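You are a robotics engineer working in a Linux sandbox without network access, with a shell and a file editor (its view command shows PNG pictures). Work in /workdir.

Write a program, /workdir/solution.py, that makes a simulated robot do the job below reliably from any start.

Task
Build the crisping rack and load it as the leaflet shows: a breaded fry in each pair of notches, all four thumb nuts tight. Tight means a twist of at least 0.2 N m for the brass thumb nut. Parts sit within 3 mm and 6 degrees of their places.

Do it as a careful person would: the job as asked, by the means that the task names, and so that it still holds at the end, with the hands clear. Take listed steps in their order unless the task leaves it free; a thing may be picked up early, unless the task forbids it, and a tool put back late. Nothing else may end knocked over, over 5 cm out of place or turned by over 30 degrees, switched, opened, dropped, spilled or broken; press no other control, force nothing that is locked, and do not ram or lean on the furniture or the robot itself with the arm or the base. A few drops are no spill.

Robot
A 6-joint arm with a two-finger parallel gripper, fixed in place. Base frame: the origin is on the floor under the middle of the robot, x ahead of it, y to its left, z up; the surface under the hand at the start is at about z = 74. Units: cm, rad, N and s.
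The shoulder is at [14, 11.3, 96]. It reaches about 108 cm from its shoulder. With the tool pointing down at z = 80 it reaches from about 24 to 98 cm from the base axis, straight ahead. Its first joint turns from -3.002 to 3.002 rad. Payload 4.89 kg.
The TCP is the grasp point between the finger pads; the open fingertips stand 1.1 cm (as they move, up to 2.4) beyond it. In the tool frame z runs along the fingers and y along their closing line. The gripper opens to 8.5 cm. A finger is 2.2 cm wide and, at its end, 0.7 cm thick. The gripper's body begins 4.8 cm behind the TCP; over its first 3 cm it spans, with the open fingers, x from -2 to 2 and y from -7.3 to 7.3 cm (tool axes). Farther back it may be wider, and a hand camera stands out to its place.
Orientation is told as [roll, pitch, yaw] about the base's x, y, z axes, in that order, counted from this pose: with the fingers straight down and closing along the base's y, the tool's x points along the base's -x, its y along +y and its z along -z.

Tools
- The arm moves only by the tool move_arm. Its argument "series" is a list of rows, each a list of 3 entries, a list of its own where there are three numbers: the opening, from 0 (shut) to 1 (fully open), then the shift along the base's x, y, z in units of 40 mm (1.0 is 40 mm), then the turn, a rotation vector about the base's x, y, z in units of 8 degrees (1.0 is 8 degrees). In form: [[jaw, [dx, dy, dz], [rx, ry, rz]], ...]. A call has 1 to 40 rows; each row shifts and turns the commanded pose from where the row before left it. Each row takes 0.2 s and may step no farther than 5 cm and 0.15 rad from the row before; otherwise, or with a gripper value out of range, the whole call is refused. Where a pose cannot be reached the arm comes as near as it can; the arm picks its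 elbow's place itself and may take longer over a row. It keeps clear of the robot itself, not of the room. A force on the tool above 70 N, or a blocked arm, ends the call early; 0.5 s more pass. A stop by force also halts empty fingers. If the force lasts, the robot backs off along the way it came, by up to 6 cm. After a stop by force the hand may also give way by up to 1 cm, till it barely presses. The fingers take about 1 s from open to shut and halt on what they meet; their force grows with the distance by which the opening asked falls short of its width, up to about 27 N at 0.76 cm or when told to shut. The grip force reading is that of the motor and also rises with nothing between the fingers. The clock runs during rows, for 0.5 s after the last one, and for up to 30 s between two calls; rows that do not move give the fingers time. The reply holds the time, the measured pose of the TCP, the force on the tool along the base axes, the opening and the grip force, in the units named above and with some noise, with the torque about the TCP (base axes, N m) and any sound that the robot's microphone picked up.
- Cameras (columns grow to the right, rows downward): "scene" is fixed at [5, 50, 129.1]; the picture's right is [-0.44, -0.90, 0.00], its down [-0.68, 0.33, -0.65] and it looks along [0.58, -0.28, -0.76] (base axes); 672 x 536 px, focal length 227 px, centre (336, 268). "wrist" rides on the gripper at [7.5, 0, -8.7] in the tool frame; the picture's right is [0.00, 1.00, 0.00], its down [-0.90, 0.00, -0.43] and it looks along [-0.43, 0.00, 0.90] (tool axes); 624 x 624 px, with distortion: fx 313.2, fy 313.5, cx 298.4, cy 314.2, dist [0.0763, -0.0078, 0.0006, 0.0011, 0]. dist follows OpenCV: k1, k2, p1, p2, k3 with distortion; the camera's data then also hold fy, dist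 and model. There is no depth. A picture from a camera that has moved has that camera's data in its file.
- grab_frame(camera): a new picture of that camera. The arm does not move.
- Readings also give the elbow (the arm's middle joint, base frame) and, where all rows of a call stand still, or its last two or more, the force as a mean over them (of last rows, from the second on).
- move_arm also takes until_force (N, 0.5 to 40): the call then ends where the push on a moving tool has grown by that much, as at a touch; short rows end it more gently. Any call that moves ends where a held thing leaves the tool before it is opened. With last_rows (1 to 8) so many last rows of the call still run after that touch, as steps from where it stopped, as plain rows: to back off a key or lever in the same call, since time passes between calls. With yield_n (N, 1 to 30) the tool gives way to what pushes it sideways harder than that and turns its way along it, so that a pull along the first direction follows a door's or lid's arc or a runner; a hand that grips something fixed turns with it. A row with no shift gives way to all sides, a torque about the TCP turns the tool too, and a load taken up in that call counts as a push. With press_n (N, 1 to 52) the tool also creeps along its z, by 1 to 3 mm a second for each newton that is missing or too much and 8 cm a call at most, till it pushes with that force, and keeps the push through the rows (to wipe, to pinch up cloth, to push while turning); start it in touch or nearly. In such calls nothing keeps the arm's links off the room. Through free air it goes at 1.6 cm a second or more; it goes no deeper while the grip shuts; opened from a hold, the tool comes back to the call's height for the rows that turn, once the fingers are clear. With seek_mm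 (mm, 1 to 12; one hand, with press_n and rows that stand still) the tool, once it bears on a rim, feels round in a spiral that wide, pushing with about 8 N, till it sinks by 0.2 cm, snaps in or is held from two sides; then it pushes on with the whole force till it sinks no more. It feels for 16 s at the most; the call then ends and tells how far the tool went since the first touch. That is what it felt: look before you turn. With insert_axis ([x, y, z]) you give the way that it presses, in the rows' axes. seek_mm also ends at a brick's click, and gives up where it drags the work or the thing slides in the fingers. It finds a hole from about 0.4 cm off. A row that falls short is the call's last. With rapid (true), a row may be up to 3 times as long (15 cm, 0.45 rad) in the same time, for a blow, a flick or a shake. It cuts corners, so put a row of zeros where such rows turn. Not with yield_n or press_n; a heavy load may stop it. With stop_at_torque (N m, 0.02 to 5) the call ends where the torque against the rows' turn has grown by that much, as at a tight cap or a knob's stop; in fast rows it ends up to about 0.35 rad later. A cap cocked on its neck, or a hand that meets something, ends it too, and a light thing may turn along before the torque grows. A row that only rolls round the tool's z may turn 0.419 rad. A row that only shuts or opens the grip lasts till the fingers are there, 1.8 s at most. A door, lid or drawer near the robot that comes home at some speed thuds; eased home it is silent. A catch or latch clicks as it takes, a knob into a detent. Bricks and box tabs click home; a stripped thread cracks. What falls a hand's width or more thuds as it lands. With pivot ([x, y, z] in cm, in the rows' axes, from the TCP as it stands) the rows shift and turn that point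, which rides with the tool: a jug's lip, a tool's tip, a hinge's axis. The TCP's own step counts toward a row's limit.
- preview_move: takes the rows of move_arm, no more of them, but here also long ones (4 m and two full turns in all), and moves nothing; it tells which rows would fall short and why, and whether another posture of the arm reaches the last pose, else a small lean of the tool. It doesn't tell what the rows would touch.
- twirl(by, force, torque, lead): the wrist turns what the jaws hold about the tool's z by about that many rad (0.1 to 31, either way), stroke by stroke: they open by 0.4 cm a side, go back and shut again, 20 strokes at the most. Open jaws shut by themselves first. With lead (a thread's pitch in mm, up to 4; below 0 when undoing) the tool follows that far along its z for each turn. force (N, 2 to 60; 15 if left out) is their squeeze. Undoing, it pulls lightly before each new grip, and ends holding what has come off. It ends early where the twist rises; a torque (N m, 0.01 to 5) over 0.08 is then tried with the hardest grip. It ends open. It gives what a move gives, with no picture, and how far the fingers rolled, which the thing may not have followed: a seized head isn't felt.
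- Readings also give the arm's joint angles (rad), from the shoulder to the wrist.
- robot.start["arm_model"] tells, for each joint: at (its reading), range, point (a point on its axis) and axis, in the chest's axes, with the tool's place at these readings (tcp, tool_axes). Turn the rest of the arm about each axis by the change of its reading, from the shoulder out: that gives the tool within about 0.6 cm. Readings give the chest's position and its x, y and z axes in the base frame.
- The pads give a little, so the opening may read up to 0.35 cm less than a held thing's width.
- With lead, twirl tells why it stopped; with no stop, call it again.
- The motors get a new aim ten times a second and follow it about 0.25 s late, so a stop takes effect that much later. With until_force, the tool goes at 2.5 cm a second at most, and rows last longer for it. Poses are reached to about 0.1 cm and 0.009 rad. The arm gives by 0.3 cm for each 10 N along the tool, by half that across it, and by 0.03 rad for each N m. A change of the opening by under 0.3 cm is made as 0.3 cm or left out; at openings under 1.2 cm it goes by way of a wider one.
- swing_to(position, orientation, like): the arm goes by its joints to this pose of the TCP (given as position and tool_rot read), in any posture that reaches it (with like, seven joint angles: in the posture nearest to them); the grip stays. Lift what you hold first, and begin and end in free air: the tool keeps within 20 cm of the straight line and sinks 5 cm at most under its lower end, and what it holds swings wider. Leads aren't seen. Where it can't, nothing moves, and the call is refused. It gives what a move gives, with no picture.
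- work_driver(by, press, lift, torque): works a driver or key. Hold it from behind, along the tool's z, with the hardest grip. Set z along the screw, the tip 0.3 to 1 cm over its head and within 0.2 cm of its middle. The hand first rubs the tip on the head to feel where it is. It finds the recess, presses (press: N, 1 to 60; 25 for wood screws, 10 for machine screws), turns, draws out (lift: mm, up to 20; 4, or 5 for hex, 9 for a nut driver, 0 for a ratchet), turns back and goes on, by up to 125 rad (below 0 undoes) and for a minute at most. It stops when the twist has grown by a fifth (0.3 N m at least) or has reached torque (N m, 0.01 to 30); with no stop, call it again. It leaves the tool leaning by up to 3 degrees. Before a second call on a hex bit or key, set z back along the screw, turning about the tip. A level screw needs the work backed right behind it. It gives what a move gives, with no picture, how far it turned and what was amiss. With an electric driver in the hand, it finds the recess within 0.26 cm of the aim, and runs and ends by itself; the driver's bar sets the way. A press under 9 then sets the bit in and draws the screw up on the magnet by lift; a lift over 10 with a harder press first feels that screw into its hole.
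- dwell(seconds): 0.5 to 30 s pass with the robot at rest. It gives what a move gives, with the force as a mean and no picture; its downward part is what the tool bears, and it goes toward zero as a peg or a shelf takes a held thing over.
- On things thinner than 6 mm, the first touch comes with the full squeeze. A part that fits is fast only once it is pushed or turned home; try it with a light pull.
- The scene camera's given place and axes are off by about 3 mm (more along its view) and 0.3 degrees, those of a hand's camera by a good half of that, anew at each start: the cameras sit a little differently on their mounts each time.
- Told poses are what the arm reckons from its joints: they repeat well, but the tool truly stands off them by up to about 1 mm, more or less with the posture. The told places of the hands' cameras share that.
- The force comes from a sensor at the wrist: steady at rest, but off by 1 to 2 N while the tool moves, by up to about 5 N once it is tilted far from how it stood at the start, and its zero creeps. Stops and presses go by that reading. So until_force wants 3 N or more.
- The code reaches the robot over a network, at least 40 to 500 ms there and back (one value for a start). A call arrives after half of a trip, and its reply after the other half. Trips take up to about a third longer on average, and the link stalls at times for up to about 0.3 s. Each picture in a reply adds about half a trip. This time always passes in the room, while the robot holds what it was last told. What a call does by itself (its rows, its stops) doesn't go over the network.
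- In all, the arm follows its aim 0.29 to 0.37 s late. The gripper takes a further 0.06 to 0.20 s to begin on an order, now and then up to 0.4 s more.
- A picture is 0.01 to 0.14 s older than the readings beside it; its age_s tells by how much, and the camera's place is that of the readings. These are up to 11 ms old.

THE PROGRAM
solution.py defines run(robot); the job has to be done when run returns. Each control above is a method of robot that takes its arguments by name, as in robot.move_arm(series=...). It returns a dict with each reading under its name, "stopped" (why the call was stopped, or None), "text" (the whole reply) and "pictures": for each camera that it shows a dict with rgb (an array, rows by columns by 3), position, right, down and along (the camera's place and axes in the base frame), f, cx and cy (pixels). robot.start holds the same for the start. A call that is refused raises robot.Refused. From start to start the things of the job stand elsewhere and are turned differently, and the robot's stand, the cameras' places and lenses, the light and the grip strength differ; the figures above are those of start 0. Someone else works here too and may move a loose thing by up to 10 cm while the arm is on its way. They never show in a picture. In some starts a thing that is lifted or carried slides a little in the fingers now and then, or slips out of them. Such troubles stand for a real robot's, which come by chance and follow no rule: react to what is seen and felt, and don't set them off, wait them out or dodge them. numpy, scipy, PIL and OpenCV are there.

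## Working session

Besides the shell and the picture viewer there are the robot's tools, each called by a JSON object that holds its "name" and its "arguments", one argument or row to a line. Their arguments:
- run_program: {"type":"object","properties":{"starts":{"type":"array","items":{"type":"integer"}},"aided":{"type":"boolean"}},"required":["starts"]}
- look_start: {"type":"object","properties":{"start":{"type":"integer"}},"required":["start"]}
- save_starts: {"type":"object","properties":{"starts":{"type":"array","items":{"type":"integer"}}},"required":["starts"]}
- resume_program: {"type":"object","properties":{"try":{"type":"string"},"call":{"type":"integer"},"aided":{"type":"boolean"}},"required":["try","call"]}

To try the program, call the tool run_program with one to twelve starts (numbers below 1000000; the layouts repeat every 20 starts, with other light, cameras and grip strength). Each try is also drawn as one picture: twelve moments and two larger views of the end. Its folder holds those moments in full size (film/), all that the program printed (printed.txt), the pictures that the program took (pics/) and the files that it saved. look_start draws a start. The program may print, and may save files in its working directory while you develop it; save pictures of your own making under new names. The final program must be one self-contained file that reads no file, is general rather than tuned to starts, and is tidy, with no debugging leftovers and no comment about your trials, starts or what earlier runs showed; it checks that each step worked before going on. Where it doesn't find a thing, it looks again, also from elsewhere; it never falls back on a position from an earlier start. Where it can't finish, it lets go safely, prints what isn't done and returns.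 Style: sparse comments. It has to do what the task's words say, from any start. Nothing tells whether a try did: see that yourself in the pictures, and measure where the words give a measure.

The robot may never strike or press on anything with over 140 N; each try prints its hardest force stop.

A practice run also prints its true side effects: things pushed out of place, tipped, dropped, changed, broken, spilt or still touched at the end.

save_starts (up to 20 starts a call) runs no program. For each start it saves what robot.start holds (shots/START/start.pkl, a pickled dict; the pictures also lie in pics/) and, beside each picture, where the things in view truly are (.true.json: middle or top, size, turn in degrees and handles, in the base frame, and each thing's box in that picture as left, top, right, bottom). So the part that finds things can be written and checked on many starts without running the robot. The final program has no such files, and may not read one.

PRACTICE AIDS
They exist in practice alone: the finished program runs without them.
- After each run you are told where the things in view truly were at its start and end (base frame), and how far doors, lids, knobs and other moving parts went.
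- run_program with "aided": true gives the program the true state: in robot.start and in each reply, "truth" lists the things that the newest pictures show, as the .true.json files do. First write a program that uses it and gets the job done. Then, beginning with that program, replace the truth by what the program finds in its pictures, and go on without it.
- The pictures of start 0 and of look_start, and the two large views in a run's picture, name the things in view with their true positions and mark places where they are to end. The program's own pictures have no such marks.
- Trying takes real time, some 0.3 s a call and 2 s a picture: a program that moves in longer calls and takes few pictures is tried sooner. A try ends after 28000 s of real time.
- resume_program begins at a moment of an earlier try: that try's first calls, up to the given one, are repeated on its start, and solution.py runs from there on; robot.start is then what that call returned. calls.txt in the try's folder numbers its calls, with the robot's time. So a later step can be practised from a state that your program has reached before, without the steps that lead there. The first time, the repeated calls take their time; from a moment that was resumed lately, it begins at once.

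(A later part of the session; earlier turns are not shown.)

```bash
cd /workdir && ls dev runs && wc -l dev/p*.py && cat dev/mk.sh && cat dev/p4_job.py
```

```text
dev:
a.jpg
a.png
b.png
base.py
c.png
cal0.pkl
cam.py
collect.py
lib.py
m_scene_0.jpg
m_scene_12.jpg
m_scene_18.jpg
m_scene_6.jpg
m_wrist_0.jpg
m_wrist_12.jpg
m_wrist_18.jpg
m_wrist_6.jpg
mk.sh
mo.py
mont.py
p1_head.py
p2a_view.py
p2b_parts.py
p2c_find.py
p3_arm.py
p4_job.py
p9_dev.py
t1.py
t10.py
t11.py
t12.py
t2.py
t3.py
t4.py
t5.py
t6.py
t7.py
t8.py
t9.py

runs:
002_start1
003_start0
004_start0
005_start0
006_start0
007_start0
008_start11
008_start12
008_start13
008_start18
008_start19
008_start4
008_start7
008_start8
009_start4
   81 dev/p1_head.py
  210 dev/p2a_view.py
   72 dev/p2b_parts.py
  153 dev/p2c_find.py
  126 dev/p3_arm.py
  432 dev/p4_job.py
   67 dev/p9_dev.py
 1141 total
cd /workdir; cat dev/p1_head.py dev/p2a_view.py dev/p2b_parts.py dev/p2c_find.py dev/p3_arm.py dev/p4*.py > solution.py
[ "$1" = final ] || cat dev/p9_dev.py >> solution.py
python3 -m pyflakes solution.py 2>/dev/null; python3 -c "import ast;ast.parse(open('solution.py').read())"; wc -l solution.py


class Kind:
    """A sort of part: its half sizes, width at the grip, opening to ask for, and fingertips' height over its foot."""

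    def __init__(self, name, outlines, finder, half, width, squeeze, toe, floor=TABLE):
        self.name, self.outlines, self.finder, self.half = name, outlines, finder, np.array(half)
        self.width, self.squeeze, self.toe, self.floor = width, squeeze, toe, floor
        self.round = half[0] == half[1]
        if self.round:
            self.skin = np.concatenate([ring(half[0], z, n=12) for z in np.linspace(-half[2], half[2], 5)])
        else:
            self.skin = box(np.linspace(-half[0], half[0], int(3 * half[0])), (-width / 2, width / 2), (-half[2], half[2]))


RAILS = Kind("rail", RAIL, find_rails, (12.55, 1.05, 0.9), 1.4, 0.0, 0.3)
FRIES = Kind("fry", FRY, find_fries, (5.5, 0.9, 0.9), 1.8, 1.62, 0.35, TABLE + 0.4)
SPACERS = Kind("spacer", SPACER, find_spacers, (0.95, 0.95, 2.0), 1.9, 0.0, 1.4)
NUTS = Kind("thumb nut", NUT, find_nuts, (1.4, 1.4, 0.78), 2.8, 0.0, 0.35)

# The leaflet's steps, each with its places in the pan's frame.
STEPS = [("lower rails", RAILS, [pose((0, v, 3.1)) for v in (-3.6, 3.6)]),
         ("lower fries", FRIES, [pose((u, 0, 3.9), np.pi / 2) for u in NOTCHES]),
         ("spacers", SPACERS, [pose((u, v, 6.0)) for u, v in POSTS]),
         ("upper rails", RAILS, [pose((0, v, 8.9)) for v in (-3.6, 3.6)]),
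         ("thumb nuts", NUTS, [pose((u, v, 10.58)) for u, v in POSTS]),
         ("upper fries", FRIES, [pose((u, 0, 9.7), np.pi / 2) for u in NOTCHES])]
CRUISE = TABLE + POST_TOP + 1.2
PAN_SKIN = np.concatenate([box(np.linspace(-14.5, 14.5, 40), (-8.5, 8.5), [1.85]),
                           box((-14.5, 14.5), np.linspace(-8.5, 8.5, 24), [1.85])]
                          + [ring(0.3, z, post, 4) for post in POSTS for z in np.linspace(2, POST_TOP, 14)])
UPPER_HAND = [((-4, 4), (-4, 4), (-20, -7.3)), ((-2, 2), (-7.3, 7.3), (-11, -7.8)), ((0, 10), (-3, 3), (-13, -7.3))]


class Thing:
    def __init__(self, kind, T):
        self.kind, self.T, self.sightings = kind, T, 1

    @property
    def place(self):
        return self.T[:3, 3]


def box_distance(points, boxes):
    low, high = np.array(boxes, float).transpose(2, 0, 1)
    outside = np.maximum(low - points[:, None], points[:, None] - high)
    distance = np.linalg.norm(outside.clip(0), axis=2) + outside.max(2).clip(None, 0)
    return distance.min(initial=20.0)


def grasp_pose(kind, T, yaw, lean):
    foot = T[2, 3] - kind.half[2]
    z = foot + kind.toe + tip_reach(0) * np.cos(lean) + 1.1 * abs(np.sin(lean))
    behind = np.tan(lean) * (z - T[2, 3] - kind.toe / 2)
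    return tool_pose(at_height(T, z)[:3, 3] - behind * heading(yaw), yaw, lean)


class Job:
    def __init__(self, robot):
        self.robot = robot
        self.arm = Arm(robot)
        self.camera = inv(self.arm.measured) @ camera_pose(robot.start["pictures"]["wrist"])
        self.mount = np.eye(4)
        self.pan = self.leaflet = None
        self.loose, self.built = [], []
        self.kind = self.held = None

    # Seeing

    def look(self):
        picture = self.robot.grab_frame(camera="wrist")["pictures"]["wrist"]
        return View(picture, camera_pose(picture) @ inv(self.camera), self.arm.gap, self.mount)

    def look_from(self, azimuth, radius, z, turn=0.0):
        spot = at_height(pose(self.arm.hub + radius * heading(azimuth)), z)[:3, 3]
        self.travel(self.within_reach(tool_pose(spot, azimuth + turn)))
        return self.look()

    def spot_pan(self):
        """A view of the pan from above it, and the pan's pose in that view."""
        guess = find_pan(View(self.robot.grab_frame(camera="scene")["pictures"]["scene"]))
        spots = [self.arm.polar(T[:3, 3]) for T in (guess, self.pan, self.arm.aim) if T is not None]
        spots += [(55.0, spots[0][1] + turn) for turn in (0.45, -0.45, 0.9, -0.9)]
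        for radius, azimuth in spots:
            view = self.look_from(azimuth, radius, TABLE + 34)
            found = find_pan(view)
            if found is not None:
                if self.pan is not None and abs(wrap(yaw_of(found) - yaw_of(self.pan))) > np.pi / 2:
                    found = found @ pose(yaw=np.pi)
                self.pan = found
                return view
        raise Trouble("the pan isn't to be seen")

    def survey(self):
        for _ in range(3):
            views = [self.spot_pan()]
            r, a = self.arm.polar(self.pan[:3, 3])
            views += [self.look_from(a, r, TABLE + z, turn) for z, turn in ((29, 1.57), (30, 2.6), (29, -1.9), (19, 0))]
            views += [self.look_from(a + side, r + out, TABLE + 34)
                      for side, out in ((-0.4, 10), (-0.4, -10), (0.42, -12), (0.42, 10))]
            self.mount, self.pan, agreed = calibrate(views, self.pan)
            if agreed > 0.8:
                break
        else:
            raise Trouble("the views of the pan don't agree")
        self.leaflet = find_leaflet(views)
        for view in views:
            self.take_stock(view)

    def behind_rack(self, view, p):
        way = apply(inv(self.pan), p + np.linspace(0, 1, 40)[:, None] * (view.eye - p))
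        top = max([slot[2, 3] + 1 for _, slot in self.built], default=2.0)
        return bool((np.abs(way) < (14, 8, top)).all(1).any())

    def take_stock(self, view):
        """Notes the loose parts in this view; gives those that it saw."""
        seen = []
        for kind in (RAILS, FRIES, SPACERS, NUTS):
            for T, _ in kind.finder(view, kind.floor):
                if self.behind_rack(view, T[:3, 3]) or (self.leaflet and self.leaflet.hides(T[:3, 3])):
                    continue
                thing = next((t for t in self.loose if t.kind is kind and apart(t.place, T[:3, 3]) < 1.6), None)
                if thing is None:
                    thing = Thing(kind, T)
                    self.loose.append(thing)
                elif thing not in seen:
                    thing.T, thing.sightings = T, thing.sightings + 1
                seen.append(thing)
        return seen

    def search(self, kind):
        """Looks the table over, round the hand first, till a part of this kind turns up."""
        r, a = self.arm.polar(self.pan[:3, 3])
        here, towards = self.arm.polar(self.arm.aim[:3, 3])
        spots = [(towards, here + 3, TABLE + 26, 0.0), (towards, here, TABLE + 30, 2.4)]
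        spots += [(a + side, r + out, TABLE + 33, turn) for turn in (0.0, 1.5, -1.5)
                  for side, out in ((0.42, 10), (0.42, -18), (0, -22), (-0.4, -18), (-0.4, 12), (0, 0))]
        for spot in spots:
            if any(thing.kind is kind for thing in self.take_stock(self.look_from(*spot))):
                return
        raise Trouble(f"no loose {kind.name} is to be seen")

    def follow_pan(self, view):
        """The pan's pose as this view has it, or None if it isn't about where it was."""
        T, support, seen = fit([view], PAN, self.pan, [0.3, 0.3, 0.15, 0, 0, 0.02], 0.6)
        if support < 0.5 or support * seen < 0.15:
            return None
        self.pan = at_height(T, TABLE)
        return T

    def see_held(self, view, spread):
        """Measures the held part anew; tells whether it is still in the fingers."""
        guess = view.tool @ self.held
        T, support, _ = fit([view], self.kind.outlines, guess, spread, 0.25)
        if support < 0.6:
            slides = itertools.product((0, -0.35, 0.35, -0.7, 0.7), (0, -0.4), (0, -0.1, 0.1))
            T, support, _ = max((fit([view], self.kind.outlines, guess @ pose((x, 0, z), pitch=pitch), spread, 0.25)
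                                 for x, z, pitch in slides), key=lambda f: f[1])
        if support > 0.45:
            self.held = inv(view.tool) @ T
        return support > 0.45

    # Moving

    def obstacles(self, without=None):
        points = [apply(self.pan, PAN_SKIN)] + [apply(self.pan @ slot, kind.skin) for kind, slot in self.built]
        points += [apply(t.T, t.kind.skin) for t in self.loose if t is not without]
        return np.concatenate(points + ([self.leaflet.points] if self.leaflet else []))

    def clearance(self, T, gap, points):
        near = apply(inv(T), points)
        near = near[(np.abs(near[:, :2]) < 16).all(1)]
        return box_distance(near, hand_boxes(gap) + UPPER_HAND)

    def room(self, T):
        """How far the arm, the hand and its load stay from the leaflet."""
        if self.leaflet is None:
            return 20.0
        points = self.leaflet.points
        room = min(self.clearance(T, self.arm.opening, points),
                   np.linalg.norm(points - self.arm.joints(T)[:, None], axis=2).min() - 6.0)
        if self.kind:
            room = min(room, box_distance(apply(inv(T @ self.held), points), [np.outer(self.kind.half, (-1, 1))]))
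        return room

    def within_reach(self, T, slack=0.4):
        for _ in range(60):
            radius, azimuth = self.arm.polar(T[:3, 3])
            if self.arm.slack(T) >= slack or 42 < radius < 45:
                break
            T = shifted(T, heading(azimuth) * np.sign(43 - radius))
        return T

    def raised(self, T):
        """This pose, lifted till the hand and its load pass over the posts."""
        corners = [box(*ranges) for ranges in hand_boxes(self.arm.opening) + UPPER_HAND]
        if self.kind:
            corners.append(apply(self.held, self.kind.skin))
        return shifted(T, UP * max(0.0, CRUISE - apply(T, np.concatenate(corners))[:, 2].min()))

    def rise(self):
        start = self.arm.aim
        top = self.raised(start)
        if top[2, 3] - start[2, 3] > 0.4:
            way = [top] if self.arm.slack(top) > 0 else [shifted(start, 4 * UP), self.within_reach(top)]
            return self.arm.move(*way, step=2.0)
        return True

    def travel(self, goal, opening=None):
        if not self.rise() and self.arm.dropped:
            return False
        start, ways = self.arm.aim, []
        front = self.leaflet.front if self.leaflet else np.zeros(3)
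        for a, b in sorted(itertools.product((0, 6, 12, 20), repeat=2), key=sum):
            way = [shifted(start, a * front)] * (a > 0) + [shifted(goal, b * front)] * (b > 0) + [goal]
            poses = [T for A, B in zip([start] + way, way) for T in self.arm.between(A, B, np.linspace(0.1, 1, 10))[0]]
            ways.append((min(min(self.room(T) for T in poses), 2.5 + 10 * min(map(self.arm.slack, poses))), way))
            if ways[-1][0] > min(2.5, self.room(start), self.room(goal)) - 0.1:
                break
        return self.arm.move(*max(ways, key=lambda w: w[0])[1], step=3.5, opening=opening, rest=1)

    def lower(self, goal, force):
        """Goes to the goal by feel; tells how far short of it the hand was stopped."""
        for _ in range(3):
            before = np.array(self.arm.reply["ft_force"])
            if self.arm.move(goal, step=0.5, until_force=force):
                return 0.0
            if self.arm.dropped or np.linalg.norm(self.arm.reply["ft_force"] - before) > 0.4 * force:
                break
        return self.arm.measured[2, 3] - goal[2, 3]

    # Handling

    def set_poses(self, kind, held, slot, points):
        """Tool poses that put a part held this way in its place, the best first, each with its cost."""
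        turns = np.arange(4) * np.pi / 2 if kind.round else (0, np.pi)
        options = []
        for turn in turns:
            T = self.pan @ slot @ pose(yaw=turn) @ inv(held)
            clear = self.clearance(T, kind.width + 1.0, points)
            if self.arm.slack(T) > 0 and self.arm.slack(at_height(T, CRUISE + 4.5)) > 0 and clear > 0.1:
                sideways = kind.round and abs(np.cos(turn)) > 0.5
                options.append((0.3 * abs(self.arm.roll(T)) + sideways, turn))
        return sorted(options)

    def grasp_for(self, thing, slot):
        """The cost, pose and opening of the best grasp that also serves at this place, or None."""
        kind = thing.kind
        points = self.obstacles(thing)
        yaws = np.arange(24) * np.pi / 12 if kind.round else yaw_of(thing.T) + np.array([0, np.pi])
        options = []
        for size in (0.0, 0.15, 0.3, 0.45, 0.6):
            for lean in {size, -size}:
                for yaw in yaws:
                    T = grasp_pose(kind, thing.T, yaw, lean)
                    if min(self.arm.slack(T), self.arm.slack(shifted(T, 4.5 * UP))) < 0.2:
                        continue
                    places = self.set_poses(kind, inv(T) @ pose(thing.place, yaw), slot, points)
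                    for gap in (kind.width + 1.5, kind.width + 0.8) if places else ():
                        clear = min(self.clearance(T, gap, points), self.room(T))
                        if clear > 0.1:
                            cost = 8 * size + 0.4 * abs(self.arm.roll(T)) + places[0][0] + 3 * max(0, 1.2 - clear) - 1.8 * gap
                            options.append((cost, T, gap))
            if options:
                return min(options, key=lambda o: o[0])
        return None

    def choose(self, kind, slots):
        options = []
        for thing in self.loose:
            for slot in slots if thing.kind is kind else ():
                grasp = self.grasp_for(thing, slot)
                if grasp:
                    options.append((grasp[0] + 0.03 * apart(thing.place, self.pan[:3, 3]) + (thing.sightings < 2), thing, slot))
                    break
        return min(options, key=lambda o: o[0])[1:] if options else (None, None)

    def let_go(self):
        self.arm.grip(self.kind.width + 1.0)
        self.kind = self.held = None

    def pick(self, thing, slot):
        kind = thing.kind
        for _ in range(3):
            grasp = self.grasp_for(thing, slot)
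            if grasp is None:
                return False
            self.travel(self.within_reach(self.raised(grasp[1])), grasp[2])
            before = thing.place
            view = self.look()
            if thing not in self.take_stock(view):
                T, support, seen = fit([view], kind.outlines, thing.T, FLAT, 0.5)
                if support < 0.62 or seen < 0.4:
                    self.loose.remove(thing)
                    return False
                thing.T = T
            grasp = self.grasp_for(thing, slot)
            if grasp and apart(before, thing.place) < 0.7:
                break
        else:
            return False
        _, T, gap = grasp
        over = shifted(T, UP * (2 * kind.half[2] - kind.toe + 1.0))
        if abs(wrap(yaw_of(T) - yaw_of(self.arm.aim))) > 0.1 or np.abs(T[:3, 2] - self.arm.aim[:3, 2]).max() > 0.05:
            self.travel(self.within_reach(self.raised(T)), gap)
        if not self.arm.move(over, step=2.0, opening=gap) or self.lower(T, 4.0) > 0.25:
            return False
        width = self.arm.grip(kind.squeeze)
        self.loose.remove(thing)
        self.kind, view = kind, self.look()
        self.held = inv(view.tool) @ pose(thing.place, yaw_of(view.tool))
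        self.held[1, 3] = 0.0
        if not (-0.4 < width - kind.width < 0.25 and self.see_held(view, [0.3, 0.2, 0, 0, 0, 0 if kind.round else 0.01])):
            self.let_go()
            return False
        return True

    def line_up(self, slot, turn):
        """Hovers over the place and measures the pan and the held part there; gives the tool's pose at the seat."""
        kind = self.kind
        for _ in range(4):
            seat = self.pan @ slot @ pose(yaw=turn) @ inv(self.held)
            if not self.travel(self.raised(seat)) and self.arm.dropped:
                return None
            view = self.look()
            if not self.see_held(view, [0.3, 0.1, 0.1 if kind.round else 0.3, 0.005, 0.05, 0 if kind.round else 0.01]):
                return None
            pan = self.follow_pan(view)
            if pan is None:
                self.spot_pan()
                continue
            seat = pan @ slot @ pose(yaw=turn) @ inv(self.held)
            if apart(seat[:3, 3], view.tool[:3, 3]) < 1.0:
                return seat
        return None

    def thread_on(self, slot, seat, seek):
        """Lowers a rail, spacer or nut over the tips of the posts, down to its seat or to the thread."""
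        drop = POST_TOP + self.kind.half[2] - slot[2, 3]
        self.arm.move(shifted(seat, UP * (drop + 0.5)), step=1.0, rest=1)
        goal = shifted(seat, UP * (0.3 if self.kind is NUTS else -0.15))
        short = self.lower(goal, 8.0)
        if seek and short > drop - 0.75:
            self.arm.move(rest=4, press_n=6.0, seek_mm=3.0)
            self.arm.forget()
            if self.arm.measured[2, 3] < seat[2, 3] + drop - 0.4:
                short = self.lower(at_height(self.arm.aim, goal[2, 3]), 8.0)
        if 0.5 < short < drop - 0.6:
            short = self.lower(at_height(self.arm.aim, goal[2, 3]), 14.0)
        return short < 0.6

    def tighten(self):
        turned = 0.0
        for _ in range(4):
            self.arm.reply = self.robot.twirl(by=25.0, force=15.0, torque=0.3, lead=1.0)
            self.arm.forget()
            self.arm.opening = self.arm.gap
            if "rose" in (self.arm.reply["stopped"] or ""):
                return True
        return False

    def place(self, slot):
        kind = self.kind
        options = self.set_poses(kind, self.held, slot, self.obstacles())
        for attempt in range(4 if options else 0):
            seat = self.line_up(slot, options[0][1])
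            if seat is None:
                return False
            if kind is FRIES:
                self.arm.move(shifted(seat, 1.8 * UP), step=2.0)
                done = self.lower(seat, 4.0) < 0.25
            else:
                done = self.thread_on(slot, seat, attempt > 0)
            if self.arm.dropped:
                return False
            if done:
                done = kind is not NUTS or self.tighten()
                self.let_go()
                return done
        return False

    def seated(self, view, kind, slot):
        """The part's pose if this view shows it at or near this place, and how far off it is."""
        pan = self.follow_pan(view)
        goal = (self.pan if pan is None else pan) @ slot
        spread = [0.1, 0.1, 0.5, 0, 0, 0] if kind.round else [0.4, 0.2, 0.3 * (kind is RAILS), 0, 0.03, 0.03]
        T, support, seen = fit([view], kind.outlines, goal, spread, 0.5)
        if support < 0.45:
            return None, np.inf
        return T, float(np.linalg.norm(T[:3, 3] - goal[:3, 3]))

    def put_down(self):
        raise Trouble("put down")

    def fill(self, kind, slots):
        """Puts one part in one of these places, and gives that place."""
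        for _ in range(10):
            thing, slot = self.choose(kind, slots)
            if thing is None:
                self.search(kind)
            elif self.pick(thing, slot):
                if self.place(slot):
                    self.rise()
                    T, off = self.seated(self.look(), kind, slot)
                    if off < 0.25:
                        return slot
                    if T is not None:
                        self.loose.append(Thing(kind, T))
                elif self.arm.dropped or self.arm.gap < kind.width - 0.5:
                    self.kind = self.held = None
                    self.search(kind)
                elif self.kind:
                    self.put_down()
        raise Trouble(f"a {kind.name} would not go into its place")

    def build(self):
        self.survey()
        for name, kind, slots in STEPS:
            slots = list(slots)
            while slots:
                slot = self.fill(kind, slots)
                self.built.append((kind, slot))
                slots = [s for s in slots if s is not slot]
            print("done:", name)


def run(robot):
    job = Job(robot)
    try:
        job.build()
    except (Trouble, robot.Refused) as trouble:
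        print("stopped:", trouble)
```

```bash
cd /workdir && cat dev/p1_head.py dev/p2a_view.py dev/p2b_parts.py
```

```text
"""Builds the crisping rack and loads it. Units: cm, rad, N. Poses are 4 x 4 matrices."""
import itertools

import cv2
import numpy as np
from scipy.spatial import cKDTree
from scipy.spatial.transform import Rotation

TABLE = 74.0
UP = np.array([0.0, 0.0, 1.0])
FINGERS_DOWN = np.diag([-1.0, 1.0, -1.0])
FULL_GAP = 8.5


class Trouble(Exception):
    pass


def pose(p=(0, 0, 0), yaw=0.0, pitch=0.0, roll=0.0):
    T = np.eye(4)
    T[:3, :3] = Rotation.from_euler("xyz", [roll, pitch, yaw]).as_matrix()
    T[:3, 3] = p
    return T


def tool_pose(p, yaw, lean=0.0):
    """The hand camera looks towards yaw; a positive lean points the fingers that way too."""
    T = pose(p, yaw, -lean)
    T[:3, :3] = T[:3, :3] @ FINGERS_DOWN
    return T


def nudge(v):
    T = np.eye(4)
    T[:3, :3] = Rotation.from_rotvec(v[3:]).as_matrix()
    T[:3, 3] = v[:3]
    return T


def shifted(T, d):
    T = T.copy()
    T[:3, 3] += d
    return T


def at_height(T, z):
    return shifted(T, UP * (z - T[2, 3]))


def apply(T, points):
    return np.asarray(points, float) @ T[:3, :3].T + T[:3, 3]


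def inv(T):
    return np.linalg.inv(T)


def unit(v):
    return v / np.maximum(np.linalg.norm(v, axis=-1, keepdims=True), 1e-9)


def heading(a):
    return np.array([np.cos(a), np.sin(a), 0.0])


def wrap(a, period=2 * np.pi):
    return (a + period / 2) % period - period / 2


def yaw_of(T):
    """The turn about the vertical, read from the y axis, which leaning leaves alone."""
    return np.arctan2(-T[0, 1], T[1, 1])


def apart(a, b):
    return float(np.hypot(a[0] - b[0], a[1] - b[1]))


def tip_reach(gap):
    """How far the fingertips stand beyond the TCP."""
    return float(np.interp(gap, [2.5, 3.4, 5.1, 7.0, 8.5], [2.42, 2.36, 2.12, 1.65, 1.12]))


def box(x, y, z):
    return np.array(list(itertools.product(x, y, z)), float)


def ring(radius, z, centre=(0, 0), n=24):
    a = np.arange(n) * 2 * np.pi / n
    return np.stack([centre[0] + radius * np.cos(a), centre[1] + radius * np.sin(a), np.full(n, z)], 1)


def hand_boxes(gap):
    """Fingers, linkage and palm as (x, y, z) ranges in the tool frame."""
    g, tip = gap / 2, tip_reach(gap)
    half = [((-1.1, 1.1), (g, g + 0.75), (tip - 1.0, tip)),
            ((-1.1, 1.1), (g, g + 1.4), (tip - 4.2, tip - 0.6)),
            ((-1.4, 1.4), (g, g + 3.1), (tip - 6.0, tip - 4.2)),
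            ((-2.0, 2.0), (min(g, 2.5), 7.3), (-7.8, tip - 6.0)),
            ((-2.0, 2.0), (0.0, 3.0), (-7.8, -4.8))]
    return half + [(x, (-y[1], -y[0]), z) for x, y, z in half]


LIGHT = np.array([1.0, 1.0, 1.0]) / 3
BLUE = np.array([-1.0, 0.0, 1.0])
RED = np.array([1.0, -1.0, 0.0])
YELLOW = np.array([0.0, 1.0, -1.0])


def camera_pose(picture):
    T = pose(picture["position"])
    axes = np.array([picture["right"], picture["down"], picture["along"]], float).T
    T[:3, :3] = Rotation.from_matrix(axes).as_matrix()
    return T


class View:
    """A white-balanced picture with its camera. Pixels that the hand covers are not free."""

    def __init__(self, picture, tool=None, gap=FULL_GAP, mount=np.eye(4)):
        self.told = camera_pose(picture)
        self.tool = tool
        self.focal = np.array([picture["f"], picture.get("fy", picture["f"])], float)
        self.centre = np.array([picture["cx"], picture["cy"]], float)
        self.dist = np.array(picture.get("dist", np.zeros(5)), float)
        self.remount(mount)
        rgb = np.asarray(picture["rgb"], np.float32)
        self.size = np.array(rgb.shape[1::-1])
        self.free = np.ones(rgb.shape[:2], np.uint8)
        if tool is not None:
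            for ranges in hand_boxes(gap):
                corners = self.project(apply(tool, box(*ranges)))
                cv2.fillConvexPoly(self.free, cv2.convexHull(corners.clip(-2000, 2000).astype(np.int32)), 0)
            self.free = cv2.erode(self.free, np.ones((3, 3), np.uint8))
        pixels = rgb[::4, ::4].reshape(-1, 3)
        level = pixels.mean(1)
        grey = pixels[(np.ptp(pixels, axis=1) < 0.3 * level) & (level > 55) & (level < 235)]
        if len(grey) > 500:
            rgb = rgb / np.median(grey / grey.mean(1, keepdims=True), axis=0)
        self.rgb = cv2.GaussianBlur(rgb, (0, 0), 0.7)

    def remount(self, mount):
        self.pose = self.told @ mount
        self.eye = self.pose[:3, 3]

    def project(self, points):
        q = (np.asarray(points, float) - self.eye) @ self.pose[:3, :3]
        depth = np.maximum(q[..., 2], 1e-3)
        x, y = (q[..., 0] / depth).clip(-2.5, 2.5), (q[..., 1] / depth).clip(-2.5, 2.5)
        k1, k2, p1, p2, k3 = self.dist
        r = x * x + y * y
        near = np.minimum(r, 3.0)
        gain = 1 + near * (k1 + near * (k2 + near * k3))
        bent = np.stack([x * gain + 2 * p1 * x * y + p2 * (r + 2 * x * x),
                         y * gain + 2 * p2 * x * y + p1 * (r + 2 * y * y)], -1)
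        return bent * self.focal + self.centre

    def scale(self, point):
        """Pixels to the centimetre there."""
        return self.focal[0] / np.linalg.norm(np.asarray(point) - self.eye, axis=-1)

    def rays(self, pixels):
        flat = (np.asarray(pixels, float).reshape(-1, 1, 2) - self.centre) / self.focal
        straight = cv2.undistortPoints(flat, np.eye(3), self.dist).reshape(-1, 2)
        return unit(np.c_[straight, np.ones(len(straight))] @ self.pose[:3, :3].T)

    def hit(self, pixels, z):
        d = self.rays(pixels)
        return self.eye + d * ((z - self.eye[2]) / np.minimum(d[:, 2], -1e-3))[:, None]

    def sample(self, pixels, image=None):
        flat = pixels.reshape(len(pixels), -1, 2).astype(np.float32)
        image = self.rgb if image is None else image
        got = cv2.remap(image, flat[..., 0], flat[..., 1], cv2.INTER_LINEAR, borderMode=cv2.BORDER_REPLICATE)
        return got.reshape(pixels.shape[:-1] + image.shape[2:])

    def shows(self, pixels):
        inside = ((pixels >= 2) & (pixels <= self.size - 3)).all(-1)
        return inside & (self.sample(pixels, self.free) > 0)

    def plan(self, centre, z, width, cell):
        """The plane at height z as seen from straight above, and where it is in view."""
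        steps = np.arange(-width / 2, width / 2, cell)
        points = np.stack(np.broadcast_arrays(centre[0] + steps[None], centre[1] + steps[:, None], z), -1)
        pixels = self.project(points)
        return points, self.sample(pixels), self.shows(pixels)


def tint(rgb, cue):
    return rgb @ cue / (2 * rgb @ LIGHT + 30)


def fall(*cues):
    """An edge test: one of these cues is higher inside."""
    def test(inner, outer):
        return np.max([(inner - outer) @ c for c in cues], 0) / ((inner + outer) @ LIGHT + 30).mean(1, keepdims=True)
    return test


def fade(cue):
    """An edge test that shade doesn't fool: the tint is stronger inside."""
    return lambda inner, outer: tint(inner, cue) - tint(outer, cue)


class Outline:
    """The border of a convex patch or solid, with the test and the least contrast that mark it in a picture."""

    def __init__(self, corners, test, contrast, samples, keep=None, rough=0.05):
        self.corners, self.test, self.contrast = corners, test, contrast
        self.samples, self.keep, self.rough = samples, keep, rough

    def trace(self, view, T):
        """Points on the border as this view has it, with its direction there, in the thing's frame."""
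        rays = apply(T, self.corners) - view.eye
        flat = rays[:, :2] / np.maximum(-rays[:, 2:], 0.5)
        order = cv2.convexHull((1000 * flat).astype(np.float32), returnPoints=False)[:, 0]
        order = np.r_[order, order[0]]
        run = np.r_[0, np.cumsum(np.linalg.norm(np.diff(flat[order], axis=0), axis=1))]
        at = np.interp((np.arange(self.samples) + 0.5) / self.samples * run[-1], run, np.arange(len(run)))
        k = np.minimum(at.astype(int), len(order) - 2)
        sides = np.diff(self.corners[order], axis=0)[k]
        points = self.corners[order[k]] + sides * (at - k)[:, None]
        wanted = self.keep(points, apply(inv(T), view.eye)) if self.keep else slice(None)
        return points[wanted], unit(sides)[wanted]


class Edges:
    """Where a view has the outlines of a thing, searched across them from its supposed pose."""

    def __init__(self, view, outlines, T, reach):
        self.view = view
        steps = np.arange(-np.ceil(reach) - 2, np.ceil(reach) + 3)
        found = []
        for outline in outlines:
            points, along = outline.trace(view, T)
            if not len(points):
                continue
            at = view.project(apply(T, points))
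            tangent = unit(view.project(apply(T, points + 0.02 * along)) - at)
            normal = np.stack([-tangent[:, 1], tangent[:, 0]], 1)
            lines = at[:, None] + steps[None, :, None] * normal[:, None]
            colours = view.sample(lines)
            slope = outline.test(colours[:, :-2], colours[:, 2:]) / outline.contrast
            inner = slope[:, 1:-1]
            peak = (inner >= slope[:, :-2]) & (inner >= slope[:, 2:])
            merit = peak * np.tanh(inner.clip(0) / 3) / (1 + (steps[2:-2] / (0.7 * reach)) ** 2)
            k, row = merit.argmax(1), np.arange(len(at))
            a, b, c = slope[row, k], slope[row, k + 1], slope[row, k + 2]
            offset = steps[k + 2] + (0.5 * (a - c) / np.minimum(a - 2 * b + c, -1e-6)).clip(-0.5, 0.5)
            clear = view.shows(lines)
            seen = clear[:, len(steps) // 2] & clear[row, k + 1] & clear[row, k + 3]
            weight = (merit[row, k] > 0) * (b - 0.4).clip(0, 1)
            rough = np.full(len(at), max(0.9, outline.rough * view.scale(T[:3, 3])))
            found.append(np.c_[points, normal, (at * normal).sum(1) + offset, weight, rough][seen])
        found = np.concatenate(found) if found else np.zeros((0, 8))
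        self.points, self.normals = found[:, :3], found[:, 3:5]
        self.lines, self.weights, self.rough = found[:, 5:].T

    def misses(self, T):
        return (self.view.project(apply(T, self.points)) * self.normals).sum(1) - self.lines

    def support(self, T):
        return float(self.weights @ (np.abs(self.misses(T)) < self.rough)), len(self.weights)


def settle(misses, edges, x, spread, slack):
    """Robust least squares from x, with a prior of that spread about zero."""
    weights, rough = np.concatenate([(e.weights, e.rough) for e in edges], axis=1)
    loose = np.flatnonzero(spread)
    x, prior = x.copy(), 1 / spread[loose] ** 2
    r = misses(x)
    J = np.stack([misses(x + 1e-4 * np.eye(len(x))[k]) - r for k in loose], 1) / 1e-4
    step = np.zeros(len(loose))
    for tolerance in (slack, slack, slack / 2, slack / 2, slack / 3):
        w = weights / (1 + ((r + J @ step) / np.maximum(tolerance, rough)) ** 2) ** 2
        step = -np.linalg.solve((J.T * w) @ J + np.diag(prior), (J.T * w) @ r + prior * x[loose])
    x[loose] += step
    return x


def fit(views, outlines, guess, spread, reach):
    """The pose that lays the outlines on the pictures' edges, the share of them found there and the share in view."""
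    x, spread = np.zeros(6), np.asarray(spread, float)
    for share in (1.0, 0.6, 0.3, 0.0):
        T = guess @ nudge(x)
        pixels = [max(2.0, max(share * reach, outlines[0].rough) * view.scale(T[:3, 3])) for view in views]
        edges = [Edges(view, outlines, T, n) for view, n in zip(views, pixels)]
        x = settle(lambda v: np.concatenate([e.misses(guess @ nudge(v)) for e in edges]), edges, x, spread, max(pixels))
    T = guess @ nudge(x)
    found, seen = np.sum([e.support(T) for e in edges], axis=0)
    return T, found / max(seen, 1), seen / len(views) / sum(len(o.trace(views[0], T)[0]) for o in outlines)


POSTS = list(itertools.product((-11.5, 11.5), (-3.6, 3.6)))
POST_TOP = 11.3
NOTCHES = (-6.6, -2.2, 2.2, 6.6)


def pan_outlines():
    tube = [[su * (12.81 + r * np.cos(t)), sv * (6.81 + r * np.sin(t)), 1.6 + 0.25 * np.sin(e)]
            for su, sv in itertools.product((-1, 1), repeat=2) for t in np.linspace(0, np.pi / 2, 7)
            for e in np.linspace(-1.2, 1.2, 9) for r in [1.45 + 0.25 * np.cos(e)]]
    return [Outline(np.array(tube), fall(BLUE), 0.04, 240)]


def rail_outlines():
    def lead_in(c):
        def open_above(P, eye):
            exit_at = P[:, 0] + 0.4 * (eye[0] - P[:, 0]) / (eye[2] - P[:, 2])
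            return (np.abs(P[:, 1]) < 0.65) & (np.abs(exit_at - c) < 1.3)
        return Outline(box((c - 1.05, c + 1.05), (-0.7, 0.7), [0.5]), fall(LIGHT, -LIGHT), 0.015, 20, open_above)

    ends = [-10.55] + [c + d for c in NOTCHES for d in (-1.42, 1.42)] + [10.55]
    outlines = [lead_in(c) for c in NOTCHES]
    for span in zip(ends[::2], ends[1::2]):
        outlines.append(Outline(box(span, (-0.7, 0.7), [0.9]), fall(LIGHT, -LIGHT), 0.015, 20,
                                lambda P, eye: np.abs(P[:, 0]) < 10.3))
    for u in (-11.5, 11.5):
        outlines.append(Outline(ring(1.05, 0.9, (u, 0)), fall(LIGHT, -LIGHT), 0.015, 20,
                                lambda P, eye: np.abs(P[:, 0]) > 10.8))
        outlines.append(Outline(ring(0.36, 0.76, (u, 0)), fall(-LIGHT), 0.05, 16))
    return outlines


def barrel(radius, height):
    return np.r_[ring(radius, -height / 2), ring(radius, height / 2)]


def fry_corners():
    section = np.array([(0.88, 0.7), (0.7, 0.88), (-0.7, 0.88), (-0.88, 0.7)])
    section = np.r_[section, -section]
    return np.concatenate([np.c_[np.full(8, side * x), size * section]
                           for side in (-1, 1) for x, size in ((4.9, 1.0), (5.45, 0.7))])


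PAN = pan_outlines()
RAIL = rail_outlines()
SPACER = [Outline(barrel(0.93, 4.0), fade(RED), 0.03, 40, rough=0.08),
          Outline(ring(0.95, 2.0), fall(RED, LIGHT), 0.025, 36),
          Outline(ring(0.38, 1.88), fall(-LIGHT), 0.04, 16, rough=0.08)]
NUT = [Outline(ring(1.38, 0.78), fall(YELLOW, LIGHT), 0.025, 48, rough=0.07),
       Outline(ring(0.31, 0.78), fall(-LIGHT), 0.04, 24)]
FRY = [Outline(fry_corners(), fade(YELLOW), 0.02, 60, lambda P, eye: np.abs(P[:, 0]) < 4.9, 0.13),
       Outline(fry_corners(), fade(YELLOW), 0.02, 300, lambda P, eye: np.abs(P[:, 0]) > 5.2, 0.13)]
FLAT = np.array([0.6, 0.6, 0, 0, 0, 0.1])


def calibrate(views, pan):
    """The hand camera's error on its mount, and the pan's pose, from views of the pan's rim."""
    mount_error, arm_error = [0.15, 0.15, 0.25] + [0.003] * 3, [0.03] * 3 + [0.0006] * 3
    spread = np.array(mount_error + [0.5, 0.5, 0, 0, 0, 0.03] + arm_error * len(views))
    x = np.zeros(len(spread))

    def misses(y):
        for view, own in zip(views, y[12:].reshape(-1, 6)):
            view.remount(nudge(y[:6] + own))
        return np.concatenate([e.misses(pan @ nudge(y[6:12])) for e in edges])

    for reach in (7, 4, 2, 2):
        edges = [Edges(view, PAN, pan @ nudge(x[6:12]), reach) for view in views]
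        x = settle(misses, edges, x, spread, reach)
    weights = np.concatenate([e.weights for e in edges])
    return nudge(x[:6]), pan @ nudge(x[6:12]), weights @ (np.abs(misses(x)) < 0.9) / max(len(weights), 1)
```

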